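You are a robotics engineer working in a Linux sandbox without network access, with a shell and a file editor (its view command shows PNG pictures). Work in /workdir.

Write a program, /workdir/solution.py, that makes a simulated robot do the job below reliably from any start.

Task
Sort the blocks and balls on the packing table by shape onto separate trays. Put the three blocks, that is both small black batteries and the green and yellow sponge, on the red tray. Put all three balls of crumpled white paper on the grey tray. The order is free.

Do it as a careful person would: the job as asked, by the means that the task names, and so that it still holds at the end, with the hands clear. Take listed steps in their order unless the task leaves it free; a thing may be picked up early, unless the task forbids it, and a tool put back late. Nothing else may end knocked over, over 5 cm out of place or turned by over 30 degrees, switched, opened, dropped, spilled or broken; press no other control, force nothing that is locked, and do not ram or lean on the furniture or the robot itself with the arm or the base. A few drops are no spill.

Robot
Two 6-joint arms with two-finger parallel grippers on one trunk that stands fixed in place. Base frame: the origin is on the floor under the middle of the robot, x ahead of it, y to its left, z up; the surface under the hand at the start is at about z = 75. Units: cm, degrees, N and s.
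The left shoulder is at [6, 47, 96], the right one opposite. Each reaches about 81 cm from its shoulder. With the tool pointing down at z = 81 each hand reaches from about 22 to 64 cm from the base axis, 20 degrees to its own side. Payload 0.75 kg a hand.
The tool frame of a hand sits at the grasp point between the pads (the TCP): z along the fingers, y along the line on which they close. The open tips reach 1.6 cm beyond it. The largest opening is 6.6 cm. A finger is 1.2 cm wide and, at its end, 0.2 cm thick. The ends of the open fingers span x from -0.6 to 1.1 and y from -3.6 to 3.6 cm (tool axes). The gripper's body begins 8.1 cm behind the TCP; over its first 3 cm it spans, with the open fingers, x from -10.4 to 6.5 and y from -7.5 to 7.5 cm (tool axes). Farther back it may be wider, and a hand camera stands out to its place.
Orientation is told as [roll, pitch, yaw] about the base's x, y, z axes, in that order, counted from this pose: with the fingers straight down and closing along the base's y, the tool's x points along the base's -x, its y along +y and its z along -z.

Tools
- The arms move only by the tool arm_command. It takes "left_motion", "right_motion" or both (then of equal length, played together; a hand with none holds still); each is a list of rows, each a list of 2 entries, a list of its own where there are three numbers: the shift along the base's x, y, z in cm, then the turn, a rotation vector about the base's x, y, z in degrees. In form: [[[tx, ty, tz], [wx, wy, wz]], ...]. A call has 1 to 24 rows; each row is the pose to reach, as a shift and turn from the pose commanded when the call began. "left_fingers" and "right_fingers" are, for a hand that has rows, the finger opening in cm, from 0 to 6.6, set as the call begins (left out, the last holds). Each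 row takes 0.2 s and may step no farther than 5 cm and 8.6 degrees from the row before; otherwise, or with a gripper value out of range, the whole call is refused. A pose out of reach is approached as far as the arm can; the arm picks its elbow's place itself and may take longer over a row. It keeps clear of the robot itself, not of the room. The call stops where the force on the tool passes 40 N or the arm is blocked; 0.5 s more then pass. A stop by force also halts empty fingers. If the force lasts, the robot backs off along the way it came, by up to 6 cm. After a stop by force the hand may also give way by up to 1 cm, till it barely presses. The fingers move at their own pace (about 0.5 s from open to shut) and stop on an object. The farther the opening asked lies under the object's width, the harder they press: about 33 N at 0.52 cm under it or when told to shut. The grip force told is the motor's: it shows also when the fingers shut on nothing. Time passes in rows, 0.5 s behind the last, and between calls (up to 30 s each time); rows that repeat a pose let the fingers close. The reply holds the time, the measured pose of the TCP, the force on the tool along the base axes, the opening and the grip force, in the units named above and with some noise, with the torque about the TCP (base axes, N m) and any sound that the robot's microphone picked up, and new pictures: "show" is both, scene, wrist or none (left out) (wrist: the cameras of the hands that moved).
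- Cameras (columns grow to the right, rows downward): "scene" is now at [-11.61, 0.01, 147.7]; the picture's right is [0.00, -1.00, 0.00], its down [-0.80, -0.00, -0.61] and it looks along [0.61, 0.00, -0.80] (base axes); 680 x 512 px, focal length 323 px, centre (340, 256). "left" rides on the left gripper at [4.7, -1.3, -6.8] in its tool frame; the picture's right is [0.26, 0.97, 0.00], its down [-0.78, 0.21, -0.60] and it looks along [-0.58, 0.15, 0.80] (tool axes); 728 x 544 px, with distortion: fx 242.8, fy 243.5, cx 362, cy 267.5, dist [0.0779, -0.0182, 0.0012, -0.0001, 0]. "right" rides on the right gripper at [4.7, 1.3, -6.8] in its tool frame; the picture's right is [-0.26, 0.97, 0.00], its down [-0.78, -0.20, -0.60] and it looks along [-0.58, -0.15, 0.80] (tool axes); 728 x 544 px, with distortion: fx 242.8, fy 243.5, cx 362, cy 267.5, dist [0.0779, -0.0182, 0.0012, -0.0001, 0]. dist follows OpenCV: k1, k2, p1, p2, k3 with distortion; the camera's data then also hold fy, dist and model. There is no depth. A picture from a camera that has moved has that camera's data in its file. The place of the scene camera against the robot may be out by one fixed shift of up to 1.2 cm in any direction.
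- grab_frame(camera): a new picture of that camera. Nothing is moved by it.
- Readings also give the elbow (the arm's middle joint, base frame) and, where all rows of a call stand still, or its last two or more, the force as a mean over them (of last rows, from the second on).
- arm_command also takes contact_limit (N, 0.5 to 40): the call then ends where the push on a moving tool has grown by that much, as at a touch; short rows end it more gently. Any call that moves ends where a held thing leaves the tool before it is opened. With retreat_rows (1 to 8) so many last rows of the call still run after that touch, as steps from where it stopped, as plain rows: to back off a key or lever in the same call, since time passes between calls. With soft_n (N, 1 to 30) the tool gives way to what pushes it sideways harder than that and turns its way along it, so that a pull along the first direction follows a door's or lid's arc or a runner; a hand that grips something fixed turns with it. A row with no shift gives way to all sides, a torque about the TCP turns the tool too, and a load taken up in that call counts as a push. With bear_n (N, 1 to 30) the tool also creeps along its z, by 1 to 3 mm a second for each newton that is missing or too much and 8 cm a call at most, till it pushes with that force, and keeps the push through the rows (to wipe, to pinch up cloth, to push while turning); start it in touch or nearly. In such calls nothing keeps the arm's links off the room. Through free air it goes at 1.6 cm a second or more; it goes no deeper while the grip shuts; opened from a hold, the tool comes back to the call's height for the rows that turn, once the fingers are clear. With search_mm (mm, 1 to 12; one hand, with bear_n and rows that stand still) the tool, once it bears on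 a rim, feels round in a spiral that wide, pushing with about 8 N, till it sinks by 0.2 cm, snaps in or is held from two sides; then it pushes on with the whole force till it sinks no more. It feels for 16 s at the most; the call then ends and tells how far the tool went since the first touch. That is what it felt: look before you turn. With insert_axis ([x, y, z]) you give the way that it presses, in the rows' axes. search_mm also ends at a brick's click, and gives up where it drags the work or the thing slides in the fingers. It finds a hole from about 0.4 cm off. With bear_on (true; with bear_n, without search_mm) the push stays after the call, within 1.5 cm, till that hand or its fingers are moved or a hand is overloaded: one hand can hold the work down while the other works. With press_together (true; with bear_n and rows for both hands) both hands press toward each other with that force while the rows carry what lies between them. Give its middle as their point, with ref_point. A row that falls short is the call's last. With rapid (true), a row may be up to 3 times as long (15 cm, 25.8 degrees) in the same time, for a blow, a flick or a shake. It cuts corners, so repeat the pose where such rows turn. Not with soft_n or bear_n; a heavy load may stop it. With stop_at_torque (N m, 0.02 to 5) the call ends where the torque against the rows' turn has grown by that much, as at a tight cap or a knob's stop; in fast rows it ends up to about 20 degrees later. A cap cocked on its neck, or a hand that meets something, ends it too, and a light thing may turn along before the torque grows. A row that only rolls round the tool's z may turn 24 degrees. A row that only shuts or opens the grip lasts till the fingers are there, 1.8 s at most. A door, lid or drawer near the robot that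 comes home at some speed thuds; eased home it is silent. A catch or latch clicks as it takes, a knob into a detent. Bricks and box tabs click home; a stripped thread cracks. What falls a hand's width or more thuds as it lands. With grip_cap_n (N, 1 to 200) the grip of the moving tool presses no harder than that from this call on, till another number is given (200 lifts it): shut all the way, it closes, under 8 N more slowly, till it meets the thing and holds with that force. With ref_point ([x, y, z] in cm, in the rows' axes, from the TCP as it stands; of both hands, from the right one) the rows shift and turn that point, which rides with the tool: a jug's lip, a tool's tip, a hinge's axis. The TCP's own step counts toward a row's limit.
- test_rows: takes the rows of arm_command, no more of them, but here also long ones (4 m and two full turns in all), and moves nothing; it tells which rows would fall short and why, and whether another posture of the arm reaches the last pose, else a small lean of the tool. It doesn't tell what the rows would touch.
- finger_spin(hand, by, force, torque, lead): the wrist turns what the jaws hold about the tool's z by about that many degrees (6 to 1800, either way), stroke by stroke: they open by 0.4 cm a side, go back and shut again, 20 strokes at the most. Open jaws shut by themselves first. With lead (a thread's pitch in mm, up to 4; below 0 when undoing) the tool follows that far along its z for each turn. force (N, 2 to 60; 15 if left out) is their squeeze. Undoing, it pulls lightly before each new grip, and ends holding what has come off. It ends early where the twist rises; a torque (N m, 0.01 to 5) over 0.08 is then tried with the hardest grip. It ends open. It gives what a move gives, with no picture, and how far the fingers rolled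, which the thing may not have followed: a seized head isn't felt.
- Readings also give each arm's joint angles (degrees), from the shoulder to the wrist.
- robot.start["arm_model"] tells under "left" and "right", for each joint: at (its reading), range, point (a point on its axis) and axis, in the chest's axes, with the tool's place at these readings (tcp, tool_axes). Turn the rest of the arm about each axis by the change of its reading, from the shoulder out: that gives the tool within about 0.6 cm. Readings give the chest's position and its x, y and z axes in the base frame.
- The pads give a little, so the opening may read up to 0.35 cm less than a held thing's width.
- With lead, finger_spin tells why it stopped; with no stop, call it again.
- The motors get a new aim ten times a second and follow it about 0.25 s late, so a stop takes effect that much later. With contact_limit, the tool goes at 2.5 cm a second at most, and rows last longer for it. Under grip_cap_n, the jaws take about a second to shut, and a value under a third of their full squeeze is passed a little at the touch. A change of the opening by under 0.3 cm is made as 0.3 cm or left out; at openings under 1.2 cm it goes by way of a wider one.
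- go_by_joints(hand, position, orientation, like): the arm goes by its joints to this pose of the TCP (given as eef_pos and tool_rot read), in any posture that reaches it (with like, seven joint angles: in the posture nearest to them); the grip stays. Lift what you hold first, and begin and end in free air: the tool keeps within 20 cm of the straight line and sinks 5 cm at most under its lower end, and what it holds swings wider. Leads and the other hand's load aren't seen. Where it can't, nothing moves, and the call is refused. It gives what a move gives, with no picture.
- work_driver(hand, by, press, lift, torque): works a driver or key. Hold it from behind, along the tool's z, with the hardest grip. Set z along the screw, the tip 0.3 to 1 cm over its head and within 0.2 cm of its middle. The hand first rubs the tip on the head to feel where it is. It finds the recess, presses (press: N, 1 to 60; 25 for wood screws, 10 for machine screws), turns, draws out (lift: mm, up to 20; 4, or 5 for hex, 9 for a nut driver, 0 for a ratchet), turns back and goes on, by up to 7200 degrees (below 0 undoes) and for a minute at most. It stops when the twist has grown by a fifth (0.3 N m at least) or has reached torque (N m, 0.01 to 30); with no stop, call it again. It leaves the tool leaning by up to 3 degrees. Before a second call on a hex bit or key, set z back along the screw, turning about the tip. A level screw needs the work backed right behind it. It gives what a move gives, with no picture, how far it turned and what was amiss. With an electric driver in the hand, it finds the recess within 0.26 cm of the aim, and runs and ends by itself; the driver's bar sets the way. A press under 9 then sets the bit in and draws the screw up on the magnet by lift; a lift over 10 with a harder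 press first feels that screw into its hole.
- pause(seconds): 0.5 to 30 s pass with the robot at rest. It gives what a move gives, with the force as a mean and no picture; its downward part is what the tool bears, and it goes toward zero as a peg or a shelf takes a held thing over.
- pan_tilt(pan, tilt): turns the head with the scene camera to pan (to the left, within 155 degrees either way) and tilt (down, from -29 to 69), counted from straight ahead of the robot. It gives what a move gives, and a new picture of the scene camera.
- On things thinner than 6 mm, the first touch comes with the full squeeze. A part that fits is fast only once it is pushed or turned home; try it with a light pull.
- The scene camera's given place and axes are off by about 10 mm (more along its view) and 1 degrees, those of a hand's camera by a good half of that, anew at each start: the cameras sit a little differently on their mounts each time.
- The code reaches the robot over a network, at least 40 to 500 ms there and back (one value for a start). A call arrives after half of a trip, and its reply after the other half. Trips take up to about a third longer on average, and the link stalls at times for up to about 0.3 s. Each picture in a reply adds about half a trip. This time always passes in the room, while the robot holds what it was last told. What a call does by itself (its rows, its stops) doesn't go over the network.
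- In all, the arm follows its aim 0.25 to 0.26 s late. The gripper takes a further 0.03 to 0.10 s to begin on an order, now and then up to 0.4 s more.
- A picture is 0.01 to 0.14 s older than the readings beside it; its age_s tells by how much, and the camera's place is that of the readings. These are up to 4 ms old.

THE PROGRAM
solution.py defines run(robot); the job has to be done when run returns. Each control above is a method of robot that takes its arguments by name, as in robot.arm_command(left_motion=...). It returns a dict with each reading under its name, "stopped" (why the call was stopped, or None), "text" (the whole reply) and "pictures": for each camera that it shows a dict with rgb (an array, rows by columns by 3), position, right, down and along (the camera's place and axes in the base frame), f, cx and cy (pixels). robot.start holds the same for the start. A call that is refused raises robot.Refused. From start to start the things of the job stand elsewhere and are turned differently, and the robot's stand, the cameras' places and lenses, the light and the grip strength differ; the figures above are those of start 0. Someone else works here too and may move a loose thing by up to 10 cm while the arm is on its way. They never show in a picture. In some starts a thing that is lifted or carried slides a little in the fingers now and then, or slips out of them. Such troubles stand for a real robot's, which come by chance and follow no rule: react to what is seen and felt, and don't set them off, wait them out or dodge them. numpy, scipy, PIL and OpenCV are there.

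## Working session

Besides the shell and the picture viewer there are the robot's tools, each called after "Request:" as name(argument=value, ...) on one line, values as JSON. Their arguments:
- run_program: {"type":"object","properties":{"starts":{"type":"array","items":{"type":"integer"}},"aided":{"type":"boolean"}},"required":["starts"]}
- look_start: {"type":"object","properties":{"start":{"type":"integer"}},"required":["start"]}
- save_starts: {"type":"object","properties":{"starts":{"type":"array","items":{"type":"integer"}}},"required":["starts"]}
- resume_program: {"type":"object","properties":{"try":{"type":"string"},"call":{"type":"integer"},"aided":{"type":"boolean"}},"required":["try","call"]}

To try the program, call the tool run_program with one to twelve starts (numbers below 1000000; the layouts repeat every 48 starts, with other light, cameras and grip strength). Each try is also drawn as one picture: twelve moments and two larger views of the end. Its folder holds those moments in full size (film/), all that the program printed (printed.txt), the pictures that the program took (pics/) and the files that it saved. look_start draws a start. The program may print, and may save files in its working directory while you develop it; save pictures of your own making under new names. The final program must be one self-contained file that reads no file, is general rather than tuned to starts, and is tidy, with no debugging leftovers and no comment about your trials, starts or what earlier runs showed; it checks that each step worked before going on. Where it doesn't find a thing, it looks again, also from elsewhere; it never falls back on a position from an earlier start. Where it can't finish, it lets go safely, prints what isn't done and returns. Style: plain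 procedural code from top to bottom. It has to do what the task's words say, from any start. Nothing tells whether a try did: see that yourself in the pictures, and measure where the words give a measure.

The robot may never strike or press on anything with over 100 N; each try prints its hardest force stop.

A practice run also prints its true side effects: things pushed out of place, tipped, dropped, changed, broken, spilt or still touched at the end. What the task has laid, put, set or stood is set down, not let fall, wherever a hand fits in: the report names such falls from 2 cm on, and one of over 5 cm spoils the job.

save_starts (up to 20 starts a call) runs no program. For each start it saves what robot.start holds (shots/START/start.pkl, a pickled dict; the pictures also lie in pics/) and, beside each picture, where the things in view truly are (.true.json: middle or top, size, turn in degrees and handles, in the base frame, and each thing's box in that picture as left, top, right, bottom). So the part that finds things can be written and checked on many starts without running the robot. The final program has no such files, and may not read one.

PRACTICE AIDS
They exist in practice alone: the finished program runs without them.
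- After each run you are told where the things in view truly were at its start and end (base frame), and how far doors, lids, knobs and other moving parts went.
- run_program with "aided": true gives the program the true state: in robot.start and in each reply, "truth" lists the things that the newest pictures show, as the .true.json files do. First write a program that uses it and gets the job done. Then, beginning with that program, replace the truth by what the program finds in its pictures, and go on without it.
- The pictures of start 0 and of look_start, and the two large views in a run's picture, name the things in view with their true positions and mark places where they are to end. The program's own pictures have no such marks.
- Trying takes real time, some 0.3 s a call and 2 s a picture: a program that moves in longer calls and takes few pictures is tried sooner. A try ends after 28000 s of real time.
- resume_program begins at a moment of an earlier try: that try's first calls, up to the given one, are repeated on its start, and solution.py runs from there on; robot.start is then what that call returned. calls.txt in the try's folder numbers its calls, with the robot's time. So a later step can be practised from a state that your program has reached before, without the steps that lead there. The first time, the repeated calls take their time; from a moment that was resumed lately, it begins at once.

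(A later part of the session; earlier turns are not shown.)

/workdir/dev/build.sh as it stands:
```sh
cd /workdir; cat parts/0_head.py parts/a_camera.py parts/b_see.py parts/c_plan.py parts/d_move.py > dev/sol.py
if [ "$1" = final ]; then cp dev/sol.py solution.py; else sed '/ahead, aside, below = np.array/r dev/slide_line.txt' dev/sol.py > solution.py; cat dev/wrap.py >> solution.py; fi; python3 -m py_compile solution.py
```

Request:
run_program(starts=[1000,1001,1002,1003,1004,1005,1006,1007,1008,1009])

```text
start 1000: the program ran to its end; ended at 428 s after 284 calls; force stops 0; side effects: none; picture: runs/045_start1000/film.png
truly, at the start (base frame, cm): printer battery middle [29.8, -22.6, 76.5], turned 165.0 degrees; red tray top [55.1, -12.5, 75.3], turned 85.0 degrees; printer battery middle [22.9, 15.1, 76.5], turned 170.0 degrees; sponge middle [26.8, -39.3, 76.6]; crumpled wrapper middle [33.0, 19.1, 77.0], turned -108.0 degrees; grey tray top [53.0, 11.5, 75.4], turned -90.0 degrees; paper ball middle [30.9, 6.6, 77.2], turned -30.0 degrees; paper ball middle [28.0, 31.0, 77.2], turned -118.0 degrees; mailer box left flap middle [55.7, -25.4, 80.8], turned to 180.1 degrees (shut 0.0, open 180.0); red tray middle [55.1, -12.5, 77.5], turned 85.0 degrees; long wrapped lamp middle [55.6, -32.3, 77.4], turned -89.0 degrees; short wrapped lamp middle [54.3, -37.3, 77.4], turned -88.0 degrees; mailer box middle [56.0, -39.2, 78.0], turned -88.0 degrees; long wrapped lamp middle [56.1, -41.5, 77.4], turned -88.0 degrees; green pass sticker middle [45.0, 25.1, 75.1], turned -90.0 degrees; grey tray middle [53.0, 11.5, 76.5], turned -90.0 degrees
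truly, at the end (base frame, cm): printer battery middle [45.0, -16.0, 76.9], turned 104.0 degrees; red tray top [55.1, -12.5, 75.3], turned 85.0 degrees; printer battery middle [45.2, -6.7, 76.9], turned 132.0 degrees; sponge middle [52.9, -10.1, 77.0]; crumpled wrapper middle [48.4, 8.9, 77.4], turned -2.0 degrees; grey tray top [53.0, 11.5, 75.4], turned -90.0 degrees; paper ball middle [47.3, 15.8, 77.7], turned -23.0 degrees; paper ball middle [55.9, 15.0, 77.7], turned -84.0 degrees; mailer box right flap middle [56.7, -52.4, 82.6], turned to 152.0 degrees (shut 0.0, open 180.0); long wrapped lamp middle [56.8, -46.1, 77.4], turned -88.0 degrees; long wrapped lamp middle [56.1, -41.5, 77.4], turned -88.0 degrees; short wrapped lamp middle [54.3, -37.3, 77.4], turned -88.0 degrees; parcel scale middle [54.5, 46.5, 75.9], turned -90.0 degrees; mailer box middle [56.0, -39.2, 78.0], turned -88.0 degrees; long wrapped lamp middle [55.6, -32.3, 77.4], turned -89.0 degrees; blue bin middle [60.0, -73.2, 81.5], turned -96.0 degrees
truly, parts that move: mailer box left flap turns from 0 (shut) to 180 (open) degrees: 180.1 at the start, 180.1 to 180.1 on the way, 180.1 at the end; mailer box right flap turns from 0 (shut) to 180 (open) degrees: 152 at the start, 152 to 152 on the way, 152 at the end; parcel scale tare button slides from 0 (shut) to 2 (open) mm: -0 at the start, -0 to -0 on the way, -0 at the end
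Done: the blocks are on the red tray, the balls on the grey tray.

start 1001: the program ran to its end; ended at 387 s after 247 calls; force stops 0; side effects: none; picture: runs/045_start1001/film.png
truly, at the start (base frame, cm): printer battery middle [36.8, -12.7, 76.5], turned -137.0 degrees; red tray top [60.0, -15.0, 75.3], turned -90.0 degrees; printer battery middle [23.9, 1.6, 76.5], turned 165.0 degrees; sponge middle [36.1, -40.6, 76.6]; crumpled wrapper middle [35.2, 12.9, 77.0], turned -91.0 degrees; grey tray top [58.0, 6.5, 75.4], turned -90.0 degrees; paper ball middle [27.3, -12.2, 77.2], turned 62.0 degrees; paper ball middle [39.1, 29.5, 77.2], turned -88.0 degrees; mailer box left flap middle [60.7, -30.4, 80.8], turned to 180.1 degrees (shut 0.0, open 180.0); green pass sticker middle [50.0, 20.1, 75.1], turned -90.0 degrees; red tray middle [60.0, -15.0, 77.5], turned -90.0 degrees; green pass sticker middle [55.0, 20.5, 75.1], turned -80.0 degrees; sticker sheet middle [55.0, 20.5, 75.0], turned -86.0 degrees; long wrapped lamp middle [60.6, -37.3, 77.4], turned -89.0 degrees; grey tray middle [58.0, 6.5, 76.5], turned -90.0 degrees; short wrapped lamp middle [59.3, -42.3, 77.4], turned -88.0 degrees
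truly, at the end (base frame, cm): printer battery middle [48.4, -8.6, 76.9], turned -92.0 degrees; red tray top [59.4, -14.8, 75.3], turned -90.0 degrees; printer battery middle [47.2, -14.7, 76.9], turned -180.0 degrees; sponge middle [57.6, -14.9, 77.0]; crumpled wrapper middle [52.3, 6.4, 77.4], turned -31.0 degrees; grey tray top [58.0, 8.3, 75.4], turned -91.0 degrees; paper ball middle [59.6, 13.3, 77.7], turned 111.0 degrees; paper ball middle [51.6, 14.9, 77.7], turned -140.0 degrees; mailer box right flap middle [61.7, -57.4, 82.6], turned to 152.0 degrees (shut 0.0, open 180.0); short wrapped lamp middle [59.3, -42.3, 77.4], turned -88.0 degrees; long wrapped lamp middle [61.1, -46.5, 77.4], turned -88.0 degrees; long wrapped lamp middle [61.8, -51.2, 77.4], turned -88.0 degrees; mailer box middle [60.9, -44.2, 78.0], turned -88.0 degrees; parcel scale middle [59.5, 41.5, 75.9], turned -90.0 degrees; long wrapped lamp middle [60.6, -37.3, 77.4], turned -89.0 degrees; mailer box left flap middle [60.7, -30.4, 80.8], turned to 180.1 degrees (shut 0.0, open 180.0)
truly, parts that move: mailer box left flap turns from 0 (shut) to 180 (open) degrees: 180.1 at the start, 180.1 to 180.1 on the way, 180.1 at the end; mailer box right flap turns from 0 (shut) to 180 (open) degrees: 152 at the start, 152 to 152 on the way, 152 at the end; parcel scale tare button slides from 0 (shut) to 2 (open) mm: -0 at the start, -0 to -0 on the way, -0 at the end; mailer box lid turns from 0 (shut) to 180 (open) degrees: 180.4 at the start, 180.4 to 180.4 on the way, 180.4 at the end
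Done: the blocks are on the red tray, the balls on the grey tray.

start 1002: the program ran to its end; ended at 427 s after 263 calls; force stops 0; side effects: none; picture: runs/045_start1002/film.png
truly, at the start (base frame, cm): printer battery middle [24.8, -21.6, 76.5], turned 155.0 degrees; red tray top [56.1, -18.3, 75.3], turned -97.0 degrees; printer battery middle [26.6, 1.4, 76.5], turned 50.0 degrees; sponge middle [29.9, -45.3, 76.6]; crumpled wrapper middle [28.2, 23.1, 77.0], turned -101.0 degrees; grey tray top [58.0, 6.5, 75.4], turned -90.0 degrees; paper ball middle [26.8, -7.1, 77.2], turned 13.0 degrees; paper ball middle [36.8, 29.3, 77.2], turned -158.0 degrees; mailer box left flap middle [60.7, -30.4, 80.8], turned to 180.1 degrees (shut 0.0, open 180.0); red tray middle [56.1, -18.3, 77.5], turned -97.0 degrees; long wrapped lamp middle [60.6, -37.3, 77.4], turned -89.0 degrees; short wrapped lamp middle [59.3, -42.3, 77.4], turned -88.0 degrees; green pass sticker middle [50.0, 20.1, 75.1], turned -90.0 degrees; mailer box middle [61.0, -44.2, 78.0], turned -88.0 degrees; grey tray middle [58.0, 6.5, 76.5], turned -90.0 degrees; long wrapped lamp middle [61.1, -46.5, 77.4], turned -88.0 degrees
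truly, at the end (base frame, cm): printer battery middle [47.2, -11.4, 76.9], turned 113.0 degrees; red tray top [56.1, -18.3, 75.3], turned -97.0 degrees; printer battery middle [44.9, -21.2, 76.9], turned -95.0 degrees; sponge middle [54.7, -17.6, 77.0]; crumpled wrapper middle [59.9, 10.6, 77.4], turned -50.0 degrees; grey tray top [58.0, 6.5, 75.4], turned -90.0 degrees; paper ball middle [53.7, 2.6, 77.7], turned 103.0 degrees; paper ball middle [51.9, 10.9, 77.7], turned 169.0 degrees; mailer box right flap middle [61.7, -57.4, 82.6], turned to 152.0 degrees (shut 0.0, open 180.0); parcel scale tare button middle [48.7, 34.1, 76.9], slid to -0.0 (shut 0.0, open 0.2); short wrapped lamp middle [59.3, -42.3, 77.4], turned -88.0 degrees; long wrapped lamp middle [61.1, -46.5, 77.4], turned -88.0 degrees; long wrapped lamp middle [61.8, -51.1, 77.4], turned -88.0 degrees; mailer box middle [61.0, -44.2, 78.0], turned -88.0 degrees; parcel scale middle [59.5, 41.5, 75.9], turned -90.0 degrees; long wrapped lamp middle [60.6, -37.3, 77.4], turned -89.0 degrees
truly, parts that move: mailer box left flap turns from 0 (shut) to 180 (open) degrees: 180.1 at the start, 180.1 to 180.1 on the way, 180.1 at the end; parcel scale tare button slides from 0 (shut) to 2 (open) mm: -0 at the start, -0 to -0 on the way, -0 at the end; mailer box right flap turns from 0 (shut) to 180 (open) degrees: 152 at the start, 152 to 152 on the way, 152 at the end
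Done: the blocks are on the red tray, the balls on the grey tray.

start 1003: the program ran to its end; ended at 602 s after 373 calls; force stops 0; side effects: none; picture: runs/045_start1003/film.png
truly, at the start (base frame, cm): printer battery middle [23.6, -20.9, 76.5], turned 136.0 degrees; red tray top [60.0, -10.0, 75.3], turned -90.0 degrees; printer battery middle [35.9, 5.9, 76.5], turned -78.0 degrees; sponge middle [37.7, -36.3, 76.6]; crumpled wrapper middle [29.0, 16.5, 77.0], turned -64.0 degrees; grey tray top [58.0, 11.5, 75.4], turned -90.0 degrees; paper ball middle [31.6, -5.9, 77.2], turned 98.0 degrees; paper ball middle [39.5, 27.6, 77.2], turned -17.0 degrees; green pass sticker middle [50.0, 25.1, 75.1], turned -90.0 degrees; grey tray middle [58.0, 11.5, 76.5], turned -90.0 degrees; green pass sticker middle [55.0, 25.5, 75.1], turned -80.0 degrees; sticker sheet middle [55.0, 25.5, 75.0], turned -86.0 degrees; parcel scale tare button middle [48.8, 39.0, 76.9], slid to -0.0 (shut 0.0, open 0.2); green pass sticker middle [60.0, 25.8, 75.1], turned -70.0 degrees; mailer box left flap middle [60.7, -25.4, 80.8], turned to 180.1 degrees (shut 0.0, open 180.0); red tray middle [60.0, -10.0, 77.5], turned -90.0 degrees
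truly, at the end (base frame, cm): printer battery middle [49.4, -15.1, 76.9], turned 97.0 degrees; red tray top [60.0, -10.0, 75.3], turned -90.0 degrees; printer battery middle [50.1, -7.2, 76.9], turned -74.0 degrees; sponge middle [59.0, -11.9, 77.0]; crumpled wrapper middle [52.9, 9.3, 77.4], turned 0.0 degrees; grey tray top [57.5, 11.7, 75.4], turned -90.0 degrees; paper ball middle [58.9, 16.6, 77.7], turned 114.0 degrees; paper ball middle [51.4, 16.8, 77.7], turned -50.0 degrees; parcel scale tare button middle [48.8, 39.0, 76.9], slid to -0.0 (shut 0.0, open 0.2); mailer box right flap middle [61.7, -52.4, 82.6], turned to 152.0 degrees (shut 0.0, open 180.0); parcel scale middle [59.5, 46.5, 75.9], turned -90.0 degrees; long wrapped lamp middle [61.8, -46.2, 77.4], turned -88.0 degrees; long wrapped lamp middle [61.1, -41.5, 77.4], turned -88.0 degrees; short wrapped lamp middle [59.3, -37.3, 77.4], turned -88.0 degrees; mailer box middle [60.9, -39.2, 78.0], turned -88.0 degrees; long wrapped lamp middle [60.6, -32.3, 77.4], turned -89.0 degrees
truly, parts that move: parcel scale tare button slides from 0 (shut) to 2 (open) mm: -0 at the start, -0 to -0 on the way, -0 at the end; mailer box left flap turns from 0 (shut) to 180 (open) degrees: 180.1 at the start, 180.1 to 180.1 on the way, 180.1 at the end; mailer box right flap turns from 0 (shut) to 180 (open) degrees: 152 at the start, 152 to 152 on the way, 152 at the end; mailer box lid turns from 0 (shut) to 180 (open) degrees: 180.4 at the start, 180.4 to 180.4 on the way, 180.4 at the end
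Done: the blocks are on the red tray, the balls on the grey tray.

start 1004: the program ran to its end; ended at 792 s after 471 calls; force stops 0; side effects: none; picture: runs/045_start1004/film.png
truly, at the start (base frame, cm): printer battery middle [26.8, -17.8, 76.5], turned 47.0 degrees; red tray top [66.3, -12.7, 75.3], turned 91.0 degrees; printer battery middle [43.2, 0.1, 76.5], turned -149.0 degrees; sponge middle [39.6, -38.4, 76.6]; crumpled wrapper middle [28.5, 22.1, 77.0], turned 98.0 degrees; grey tray top [63.0, 11.5, 75.4], turned -90.0 degrees; paper ball middle [41.6, -9.0, 77.2], turned -40.0 degrees; paper ball middle [34.7, 33.4, 77.2], turned 25.0 degrees; green pass sticker middle [55.0, 25.1, 75.1], turned -90.0 degrees; green pass sticker middle [60.0, 25.5, 75.1], turned -80.0 degrees; sticker sheet middle [60.0, 25.5, 75.0], turned -86.0 degrees; grey tray middle [63.0, 11.5, 76.5], turned -90.0 degrees; green pass sticker middle [65.0, 25.8, 75.1], turned -70.0 degrees; marker pen middle [76.0, 27.0, 75.9], turned -70.0 degrees; mailer box left flap middle [65.7, -25.4, 80.8], turned to 180.1 degrees (shut 0.0, open 180.0); red tray middle [66.3, -12.7, 77.5], turned 91.0 degrees
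truly, at the end (base frame, cm): printer battery middle [54.3, -8.8, 76.9], turned -55.0 degrees; red tray top [65.7, -13.1, 75.3], turned 92.0 degrees; printer battery middle [46.4, 9.3, 76.5], turned -148.0 degrees; sponge middle [62.3, -11.3, 77.0]; crumpled wrapper middle [55.8, 8.9, 77.4], turned 161.0 degrees; grey tray top [62.7, 11.6, 75.3], turned -90.0 degrees; paper ball middle [60.0, 17.1, 77.6], turned -16.0 degrees; paper ball middle [54.9, 17.0, 77.6], turned -21.0 degrees; mailer box right flap middle [66.7, -52.4, 82.6], turned to 152.0 degrees (shut 0.0, open 180.0); long wrapped lamp middle [66.8, -46.2, 77.4], turned -88.0 degrees; parcel scale middle [64.5, 46.5, 75.9], turned -90.0 degrees; short wrapped lamp middle [64.3, -37.3, 77.4], turned -88.0 degrees; long wrapped lamp middle [66.1, -41.5, 77.4], turned -88.0 degrees; mailer box middle [65.9, -39.2, 78.0], turned -88.0 degrees
truly, parts that move: mailer box left flap turns from 0 (shut) to 180 (open) degrees: 180.1 at the start, 180.1 to 180.1 on the way, 180.1 at the end; mailer box right flap turns from 0 (shut) to 180 (open) degrees: 152 at the start, 152 to 152 on the way, 152 at the end; parcel scale tare button slides from 0 (shut) to 2 (open) mm: -0 at the start, -0 to -0 on the way, -0 at the end
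Not done: the red tray lacks 1 of its 3 things

start 1005: the program ran to its end; ended at 451 s after 298 calls; force stops 0; side effects: none; picture: runs/045_start1005/film.png
truly, at the start (base frame, cm): printer battery middle [37.2, 2.6, 76.5], turned 90.0 degrees; red tray top [62.0, -9.5, 75.3], turned -86.0 degrees; printer battery middle [37.5, 14.6, 76.5], turned 47.0 degrees; sponge middle [36.7, -34.9, 76.6]; crumpled wrapper middle [23.6, 18.6, 77.0], turned 142.0 degrees; grey tray top [58.0, 16.5, 75.4], turned -90.0 degrees; paper ball middle [29.2, 2.4, 77.2], turned 171.0 degrees; paper ball middle [38.0, 28.0, 77.2], turned -30.0 degrees; green pass sticker middle [50.0, 30.1, 75.1], turned -90.0 degrees; green pass sticker middle [55.0, 30.5, 75.1], turned -80.0 degrees; sticker sheet middle [55.0, 30.5, 75.0], turned -86.0 degrees; parcel scale tare button middle [48.8, 44.0, 76.9], slid to -0.0 (shut 0.0, open 0.2); green pass sticker middle [60.0, 30.8, 75.1], turned -70.0 degrees; grey tray middle [58.0, 16.5, 76.5], turned -90.0 degrees; parcel scale middle [59.5, 51.5, 75.9], turned -90.0 degrees; marker pen middle [71.0, 32.0, 75.9], turned -70.0 degrees
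truly, at the end (base frame, cm): printer battery middle [51.3, -4.8, 76.9], turned 110.0 degrees; red tray top [62.0, -9.5, 75.3], turned -86.0 degrees; printer battery middle [51.5, -12.4, 76.9], turned -71.0 degrees; sponge middle [60.5, -7.8, 77.0]; crumpled wrapper middle [52.9, 21.0, 77.4], turned 177.0 degrees; grey tray top [58.0, 16.5, 75.4], turned -90.0 degrees; paper ball middle [61.8, 20.2, 77.7], turned 161.0 degrees; paper ball middle [50.8, 13.0, 77.7], turned -66.0 degrees; mailer box right flap middle [61.8, -47.5, 82.6], turned to 152.0 degrees (shut 0.0, open 180.0); parcel scale middle [59.5, 51.5, 75.9], turned -90.0 degrees; long wrapped lamp middle [61.8, -41.3, 77.4], turned -87.0 degrees; green pass sticker middle [50.0, 30.1, 75.1], turned -90.0 degrees; long wrapped lamp middle [61.1, -36.6, 77.4], turned -87.0 degrees; short wrapped lamp middle [59.2, -32.4, 77.4], turned -87.0 degrees; mailer box middle [60.9, -34.3, 78.0], turned -87.0 degrees; blue bin middle [64.9, -68.2, 81.5], turned -96.0 degrees
truly, parts that move: parcel scale tare button slides from 0 (shut) to 2 (open) mm: -0 at the start, -0 to -0 on the way, -0 at the end; mailer box left flap turns from 0 (shut) to 180 (open) degrees: 180.1 at the start, 179.2 to 180.1 on the way, 179.2 at the end; mailer box right flap turns from 0 (shut) to 180 (open) degrees: 152 at the start, 152 to 152 on the way, 152 at the end; mailer box lid turns from 0 (shut) to 180 (open) degrees: 180.4 at the start, 180.4 to 180.4 on the way, 180.4 at the end
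Done: the blocks are on the red tray, the balls on the grey tray.

start 1006: the program ran to its end; ended at 385 s after 272 calls; force stops 0; side effects: none; picture: runs/045_start1006/film.png
truly, at the start (base frame, cm): printer battery middle [40.4, -23.9, 76.5], turned -6.0 degrees; red tray top [64.7, -11.3, 75.3], turned -90.0 degrees; printer battery middle [31.3, -1.0, 76.5], turned -59.0 degrees; sponge middle [28.3, -26.0, 76.6]; crumpled wrapper middle [38.6, 12.0, 77.0], turned 173.0 degrees; grey tray top [63.0, 11.5, 75.4], turned -90.0 degrees; paper ball middle [40.1, -2.4, 77.2], turned 112.0 degrees; paper ball middle [35.1, 22.8, 77.2], turned 137.0 degrees; mailer box left flap middle [65.7, -25.4, 80.8], turned to 180.1 degrees (shut 0.0, open 180.0); red tray middle [64.7, -11.3, 77.5], turned -90.0 degrees; green pass sticker middle [55.0, 25.1, 75.1], turned -90.0 degrees; long wrapped lamp middle [65.6, -32.3, 77.4], turned -89.0 degrees; grey tray middle [63.0, 11.5, 76.5], turned -90.0 degrees; short wrapped lamp middle [64.3, -37.3, 77.4], turned -88.0 degrees; green pass sticker middle [60.0, 25.5, 75.1], turned -80.0 degrees; sticker sheet middle [60.0, 25.5, 75.0], turned -86.0 degrees
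truly, at the end (base frame, cm): printer battery middle [55.8, -3.9, 76.9], turned 106.0 degrees; red tray top [64.3, -10.6, 75.3], turned -90.0 degrees; printer battery middle [52.3, -13.4, 76.9], turned 1.0 degrees; sponge middle [60.0, -13.0, 77.0]; crumpled wrapper middle [58.1, 8.1, 77.4], turned 143.0 degrees; grey tray top [63.0, 11.5, 75.4], turned -90.0 degrees; paper ball middle [66.0, 13.7, 77.7], turned 119.0 degrees; paper ball middle [56.5, 15.9, 77.7], turned 128.0 degrees; mailer box right flap middle [66.7, -52.4, 82.6], turned to 152.0 degrees (shut 0.0, open 180.0); parcel scale middle [64.5, 46.5, 75.9], turned -90.0 degrees; long wrapped lamp middle [66.8, -46.2, 77.4], turned -88.0 degrees; short wrapped lamp middle [64.3, -37.3, 77.4], turned -88.0 degrees; long wrapped lamp middle [66.1, -41.5, 77.4], turned -88.0 degrees
truly, parts that move: mailer box left flap turns from 0 (shut) to 180 (open) degrees: 180.1 at the start, 180.1 to 180.1 on the way, 180.1 at the end; mailer box right flap turns from 0 (shut) to 180 (open) degrees: 152 at the start, 152 to 152 on the way, 152 at the end; parcel scale tare button slides from 0 (shut) to 2 (open) mm: -0 at the start, -0 to -0 on the way, -0 at the end; mailer box lid turns from 0 (shut) to 180 (open) degrees: 180.4 at the start, 180.4 to 180.4 on the way, 180.4 at the end
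Done: the blocks are on the red tray, the balls on the grey tray.

start 1007: the program ran to its end; ended at 391 s after 255 calls; force stops 0; side effects: none; picture: runs/045_start1007/film.png
truly, at the start (base frame, cm): printer battery middle [30.7, -22.9, 76.5], turned -70.0 degrees; red tray top [65.0, -10.0, 75.3], turned -90.0 degrees; printer battery middle [29.5, 7.9, 76.5], turned 7.0 degrees; sponge middle [45.3, -29.7, 76.6]; crumpled wrapper middle [38.5, 17.2, 77.0], turned 171.0 degrees; grey tray top [63.0, 11.5, 75.4], turned -90.0 degrees; paper ball middle [43.0, 7.1, 77.2], turned -148.0 degrees; paper ball middle [35.2, 28.2, 77.2], turned -145.0 degrees; green pass sticker middle [55.0, 25.1, 75.1], turned -90.0 degrees; parcel scale tare button middle [53.8, 39.0, 76.9], slid to -0.0 (shut 0.0, open 0.2); green pass sticker middle [60.0, 25.5, 75.1], turned -80.0 degrees; sticker sheet middle [60.0, 25.5, 75.0], turned -86.0 degrees; grey tray middle [63.0, 11.5, 76.5], turned -90.0 degrees; green pass sticker middle [65.0, 25.8, 75.1], turned -70.0 degrees; mailer box left flap middle [65.7, -25.4, 80.8], turned to 180.1 degrees (shut 0.0, open 180.0); red tray middle [65.0, -10.0, 77.5], turned -90.0 degrees
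truly, at the end (base frame, cm): printer battery middle [55.0, -15.3, 76.9], turned -90.0 degrees; red tray top [65.0, -10.0, 75.3], turned -90.0 degrees; printer battery middle [56.1, -7.6, 76.9], turned -60.0 degrees; sponge middle [63.7, -11.3, 77.0]; crumpled wrapper middle [58.4, 10.4, 77.4], turned 146.0 degrees; grey tray top [62.7, 12.5, 75.4], turned -90.0 degrees; paper ball middle [64.1, 16.7, 77.7], turned -170.0 degrees; paper ball middle [56.2, 18.2, 77.7], turned -177.0 degrees; parcel scale tare button middle [53.8, 39.0, 76.9], slid to -0.0 (shut 0.0, open 0.2); mailer box right flap middle [66.7, -52.4, 82.6], turned to 152.0 degrees (shut 0.0, open 180.0); parcel scale middle [64.5, 46.5, 75.9], turned -90.0 degrees; long wrapped lamp middle [66.8, -46.2, 77.4], turned -88.0 degrees; short wrapped lamp middle [64.3, -37.3, 77.4], turned -88.0 degrees; long wrapped lamp middle [66.1, -41.5, 77.4], turned -88.0 degrees; mailer box middle [65.9, -39.2, 78.0], turned -88.0 degrees
truly, parts that move: parcel scale tare button slides from 0 (shut) to 2 (open) mm: -0 at the start, -0 to -0 on the way, -0 at the end; mailer box left flap turns from 0 (shut) to 180 (open) degrees: 180.1 at the start, 180.1 to 180.1 on the way, 180.1 at the end; mailer box right flap turns from 0 (shut) to 180 (open) degrees: 152 at the start, 152 to 152 on the way, 152 at the end; mailer box lid turns from 0 (shut) to 180 (open) degrees: 180.4 at the start, 180.4 to 180.4 on the way, 180.4 at the end
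Done: the blocks are on the red tray, the balls on the grey tray.

start 1008: the program ran to its end; ended at 359 s after 265 calls; force stops 0; side effects: none; picture: runs/045_start1008/film.png
truly, at the start (base frame, cm): printer battery middle [31.6, -13.5, 76.5], turned -71.0 degrees; red tray top [65.0, 0.0, 75.3], turned -90.0 degrees; printer battery middle [42.1, 16.1, 76.5], turned -49.0 degrees; sponge middle [33.1, -26.0, 76.6]; crumpled wrapper middle [46.6, 39.0, 77.0], turned -11.0 degrees; grey tray top [63.0, 21.5, 75.4], turned -90.0 degrees; paper ball middle [29.2, 6.0, 77.2], turned -81.0 degrees; paper ball middle [30.6, 37.8, 77.2], turned 124.0 degrees; green pass sticker middle [55.0, 35.1, 75.1], turned -90.0 degrees; green pass sticker middle [60.0, 35.5, 75.1], turned -80.0 degrees; sticker sheet middle [60.0, 35.5, 75.0], turned -86.0 degrees; grey tray middle [63.0, 21.5, 76.5], turned -90.0 degrees; green pass sticker middle [65.0, 35.8, 75.1], turned -70.0 degrees
truly, at the end (base frame, cm): printer battery middle [53.8, -6.3, 76.9], turned -90.0 degrees; red tray top [64.8, -0.3, 75.3], turned -90.0 degrees; printer battery middle [54.4, 5.0, 76.9], turned -89.0 degrees; sponge middle [61.4, -1.0, 77.0]; crumpled wrapper middle [58.2, 19.2, 77.4], turned 1.0 degrees; grey tray top [63.0, 21.5, 75.4], turned -90.0 degrees; paper ball middle [57.3, 26.4, 77.7], turned -99.0 degrees; paper ball middle [68.2, 25.8, 77.3], turned 82.0 degrees; parcel scale tare button middle [53.8, 49.0, 76.9], slid to -0.0 (shut 0.0, open 0.2); green pass sticker middle [55.0, 35.1, 75.1], turned -90.0 degrees; mailer box right flap middle [66.7, -42.4, 82.6], turned to 152.0 degrees (shut 0.0, open 180.0); parcel scale middle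 [64.5, 56.5, 75.9], turned -90.0 degrees; green pass sticker middle [60.0, 35.5, 75.1], turned -80.0 degrees; sticker sheet middle [60.0, 35.5, 75.0], turned -86.0 degrees
truly, parts that move: mailer box right flap turns from 0 (shut) to 180 (open) degrees: 152 at the start, 152 to 152 on the way, 152 at the end; mailer box left flap turns from 0 (shut) to 180 (open) degrees: 180.1 at the start, 180.1 to 180.1 on the way, 180.1 at the end; parcel scale tare button slides from 0 (shut) to 2 (open) mm: -0 at the start, -0 to -0 on the way, -0 at the end
Done: the blocks are on the red tray, the balls on the grey tray.

start 1009: the program ran to its end; ended at 333 s after 234 calls; force stops 0; side effects: none; picture: runs/045_start1009/film.png
truly, at the start (base frame, cm): printer battery middle [27.8, -20.8, 76.5], turned -69.0 degrees; red tray top [60.0, -15.0, 75.3], turned -90.0 degrees; printer battery middle [25.1, 1.6, 76.5], turned 150.0 degrees; sponge middle [26.3, -42.2, 76.6]; crumpled wrapper middle [29.7, 12.4, 77.0], turned -114.0 degrees; grey tray top [58.0, 6.5, 75.4], turned -90.0 degrees; paper ball middle [36.8, -8.7, 77.2], turned -130.0 degrees; paper ball middle [38.0, 33.8, 77.2], turned 129.0 degrees; mailer box left flap middle [60.7, -30.4, 80.8], turned to 180.1 degrees (shut 0.0, open 180.0); red tray middle [60.0, -15.0, 77.5], turned -90.0 degrees; long wrapped lamp middle [60.6, -37.3, 77.4], turned -89.0 degrees; short wrapped lamp middle [59.3, -42.3, 77.4], turned -88.0 degrees; green pass sticker middle [50.0, 20.1, 75.1], turned -90.0 degrees; grey tray middle [58.0, 6.5, 76.5], turned -90.0 degrees; mailer box middle [60.9, -44.2, 78.0], turned -88.0 degrees; green pass sticker middle [55.0, 20.5, 75.1],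 turned -80.0 degrees
truly, at the end (base frame, cm): printer battery middle [60.2, -18.8, 76.9], turned -71.0 degrees; red tray top [60.0, -15.0, 75.3], turned -90.0 degrees; printer battery middle [49.1, -11.0, 76.9], turned 94.0 degrees; sponge middle [49.1, -19.5, 77.0]; crumpled wrapper middle [62.1, 10.3, 77.4], turned -26.0 degrees; grey tray top [57.6, 6.8, 75.4], turned -89.0 degrees; paper ball middle [51.2, 4.4, 77.7], turned -115.0 degrees; paper ball middle [51.9, 11.6, 77.7], turned 84.0 degrees; mailer box right flap middle [61.7, -57.4, 82.6], turned to 152.0 degrees (shut 0.0, open 180.0); short wrapped lamp middle [59.3, -42.3, 77.4], turned -88.0 degrees; long wrapped lamp middle [61.1, -46.5, 77.4], turned -88.0 degrees; long wrapped lamp middle [61.8, -51.2, 77.4], turned -88.0 degrees; mailer box middle [60.9, -44.2, 78.0], turned -88.0 degrees; parcel scale middle [59.5, 41.5, 75.9], turned -90.0 degrees; long wrapped lamp middle [60.6, -37.3, 77.4], turned -89.0 degrees; mailer box left flap middle [60.7, -30.4, 80.8], turned to 180.1 degrees (shut 0.0, open 180.0)
truly, parts that move: mailer box left flap turns from 0 (shut) to 180 (open) degrees: 180.1 at the start, 180.1 to 180.1 on the way, 180.1 at the end; mailer box right flap turns from 0 (shut) to 180 (open) degrees: 152 at the start, 152 to 152 on the way, 152 at the end; parcel scale tare button slides from 0 (shut) to 2 (open) mm: -0 at the start, -0 to -0 on the way, -0 at the end; mailer box lid turns from 0 (shut) to 180 (open) degrees: 180.4 at the start, 180.4 to 180.4 on the way, 180.4 at the end
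Done: the blocks are on the red tray, the balls on the grey tray.
```

View /workdir/runs/045_start1004/film.png

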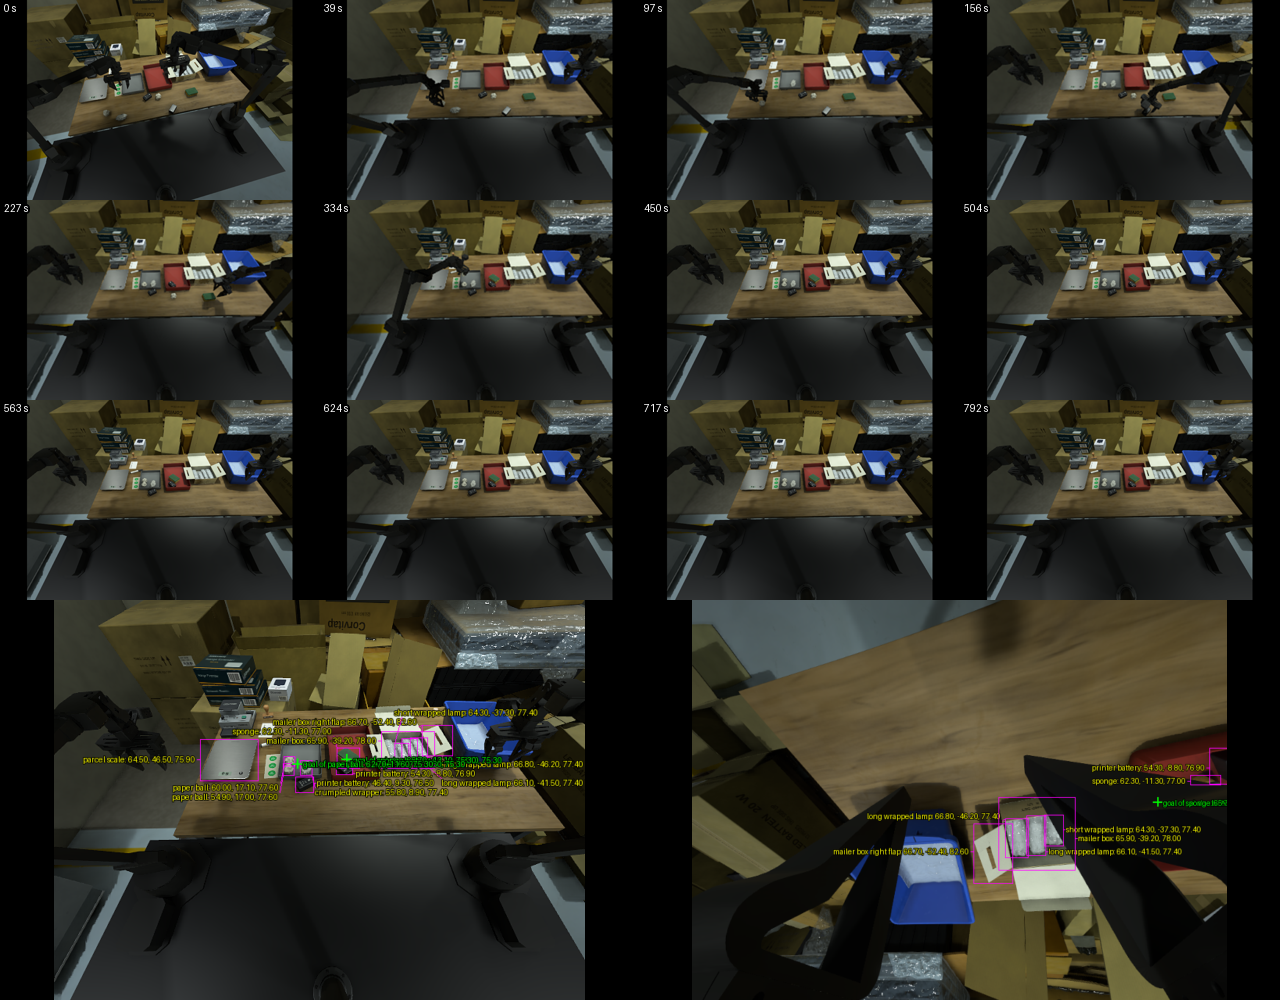

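```bash
cd /workdir; mkdir -p old9 && cp parts/* old9/ && cp solution.py old9/solution.py; ls runs/045_start1004 runs/045_start1004/pics | head -150; head -5 runs/045_start1004/calls.txt | cut -c1-300; grep -n -E "scene|grip_cap" runs/045_start1004/calls.txt | cut -c1-120
```

```text
runs/045_start1004:
calls.txt
film
film.png
pics
printed.txt
solution.py

runs/045_start1004/pics:
000_left.json
000_left.png
000_right.json
000_right.png
000_scene.json
000_scene.png
004_scene.json
004_scene.png
005_scene.json
005_scene.png
007_left.json
007_left.png
010_left.json
010_left.png
015_right.json
015_right.png
017_right.json
017_right.png
021_scene.json
021_scene.png
026_left.json
026_left.png
029_left.json
029_left.png
060_scene.json
060_scene.png
064_left.json
064_left.png
067_left.json
067_left.png
099_scene.json
099_scene.png
104_right.json
104_right.png
106_right.json
106_right.png
135_scene.json
135_scene.png
141_right.json
141_right.png
144_right.json
144_right.png
150_scene.json
150_scene.png
155_right.json
155_right.png
159_right.json
159_right.png
169_right.json
169_right.png
173_right.json
173_right.png
176_right.json
176_right.png
178_right.json
178_right.png
181_right.json
181_right.png
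183_right.json
183_right.png
188_right.json
188_right.png
190_right.json
190_right.png
192_right.json
192_right.png
195_right.json
195_right.png
227_scene.json
227_scene.png
232_left.json
232_left.png
235_left.json
235_left.png
265_scene.json
265_scene.png
268_left.json
268_left.png
271_left.json
271_left.png
276_scene.json
276_scene.png
279_left.json
279_left.png
282_scene.json
282_scene.png
286_left.json
286_left.png
289_left.json
289_left.png
291_left.json
291_left.png
297_scene.json
297_scene.png
300_left.json
300_left.png
303_left.json
303_left.png
308_scene.json
308_scene.png
311_left.json
311_left.png
314_left.json
314_left.png
319_scene.json
319_scene.png
322_left.json
322_left.png
324_scene.json
324_scene.png
327_left.json
327_left.png
329_scene.json
329_scene.png
332_left.json
332_left.png
334_scene.json
334_scene.png
338_left.json
338_left.png
340_left.json
340_left.png
345_scene.json
345_scene.png
348_left.json
348_left.png
351_scene.json
351_scene.png
354_left.json
354_left.png
356_left.json
356_left.png
361_scene.json
361_scene.png
364_left.json
364_left.png
366_left.json
366_left.png
371_scene.json
371_scene.png
374_left.json
1 2.6 s arm_command
2 5.1 s arm_command
3 6.4 s pan_tilt
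4 6.8 s grab_frame
5 10.8 s arm_command
```

```bash
cd /workdir && python3 - <<'E'
import cv2,numpy as np
p='runs/045_start1004/pics/'
n=['268_left','271_left','279_left','286_left','289_left','291_left']
im=[cv2.imread(p+x+'.png') for x in n]
for i,x in zip(im,n): cv2.putText(i,x,(10,30),0,1,(0,255,255),2)
cv2.imwrite('/tmp/a.png',cv2.resize(np.vstack([np.hstack(im[:3]),np.hstack(im[3:])]),None,fx=0.85,fy=0.85))
E
sh dev/build.sh; cat dev/lib.py; cat dev/v8.py; cat dev/pp.sh
```

```text
import sys,pickle,glob,json,time
for f in ('0_head','d_move','a_camera','b_see','c_plan'): exec(open(f'/workdir/parts/{f}.py').read())
np.set_printoptions(suppress=True,linewidth=200,precision=2)
_C={}
def log(r):
    if r not in _C:
        _C.clear(); _C[r]=pickle.load(open(f'/workdir/runs/{r}/log.pkl','rb'))
    return _C[r]
def pic(r,i,c=None):
    P=log(r)[i][2]['pictures']; c=c or list(P)[0]; p=dict(P[c]); p['rgb']=cv2.imdecode(p['png'],1); return c,p
def reading(r,i):
    return next(log(r)[k][2] for k in range(i,-1,-1) if 'left_eef_pos' in log(r)[k][2])
_M={}
def mounts(r):
    if r not in _M:
        _M[r]={}
        for h in HANDS:
            ii=[i for i,(n,k,d) in enumerate(log(r)) if h in d['pictures'] and reading(r,i)[h+'_width']>6.5][:4]
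            if not ii: continue
            _M[r][h]=fit_mount([pic(r,i,h)[1] for i in ii],*pose_of(reading(r,ii[0]),h))
    return _M[r]
class Fake:
    def __init__(s,c,p): s.c,s.p=c,p
    def grab_frame(s,camera): return {'pictures':{s.c:s.p}}
def view0(r,i):
    c,p=pic(r,i)
    if c=='scene': return add_colours(camera_of(p),0.7)
    job={'robot':Fake(c,p),'reply':reading(r,i),'mount':mounts(r),'frames':{c:[0]*9}}
    return hand_view(job,c)
KN={'printer battery':'battery','sponge':'sponge','paper ball':'ball','crumpled wrapper':'long ball'}
def truth(r,i): return [t for t in log(r)[i][2].get('truth',[]) if t['name'] in KN]
def g8(im,g=0.7): return (255*(np.clip(im,0,255)/255.)**g).astype(np.uint8)[...,::-1]
def sheet(out,ims,cols):
    ims=list(ims)
    while len(ims)%cols: ims.append(0*ims[0])
    cv2.imwrite(out,np.vstack([np.hstack(ims[i:i+cols]) for i in range(0,len(ims),cols)]))
def view(r,i,held=None):
    c,p=pic(r,i)
    if c=='scene': return add_colours(camera_of(p),0.7)
    cam=camera_of(p,mounts(r)[c]); rd=reading(r,i)
    return add_colours(cam,1.5,~finger_mask(cam,*pose_of(rd,c),rd[c+'_width']))
def true_trays(r,i):
    o={}
    for k in list(range(i,-1,-1))+list(range(i,len(log(r)))):
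        for t in log(r)[k][2].get('truth',[]):
            if t['name'] in('red tray','grey tray') and 'top' in t and t['name'][:-5] not in o:
                n=t['name'][:-5]; o[n]=dict(name=n,at=np.array(t['top'][:2]),yaw=wrap(t['yaw']+90,180),**TRAYS[n])
        if len(o)==2: break
    return {n:o[n] for n in TRAYS}
def tyaw(t):
    k=KN[t['name']]
    return measure(np.array(t['corners'])[:,:2])[1] if k=='sponge' else t['yaw']+90*(k=='battery')
"""picture and top view with the blobs that find_things makes; run:idx ..."""
exec(open('/workdir/dev/lib.py').read())
import ast
_i=identify; B=[]
def identify(cam,cells,level,blob,*a):
    o=_i(cam,cells,level,blob,*a); B.append((blob,o)); return o
ims=[]
for a in sys.argv[1:]:
    r,i,x,y=a.split(':'); i=int(i); x=float(x); y=float(y); cam=view(r,i); B.clear()
    cells=grid(x-18,x+18,y-18,y+18,.1); T=true_trays(r,i); find_things(cam,cells,T)
    im=np.ascontiguousarray(g8(top_view(cam,cam['rgb'],cells,78.),.5))
    for blob,o in B:
        cv2.drawContours(im,cv2.findContours(blob.astype(np.uint8),0,1)[0],-1,(0,0,255),1)
        if o: cv2.drawContours(im,cv2.findContours((cover(cam,cells,78.,body_of(o)[0])>.5).astype(np.uint8),0,1)[0],-1,(0,255,0),1)
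    im=np.ascontiguousarray(im[::-1,::-1][40:-40,40:-40]); cv2.putText(im,f'{r[4:]}:{i}',(5,15),0,.5,(255,255,255)); ims.append(im)
sheet('/tmp/a.png',ims,4)
R="028_start35 028_start28 028_start4 028_start27 028_start30 028_start33 019_start14 019_start17 019_start9 $2"; cd /workdir
(python3 dev/$1.py $(echo $R | tr ' ' '\n' | sed -n 'p;n') > /tmp/o1 2>&1 & python3 dev/$1.py $(echo $R | tr ' ' '\n' | sed -n 'n;p') > /tmp/o2 2>&1; wait); cat /tmp/o1 /tmp/o2
```

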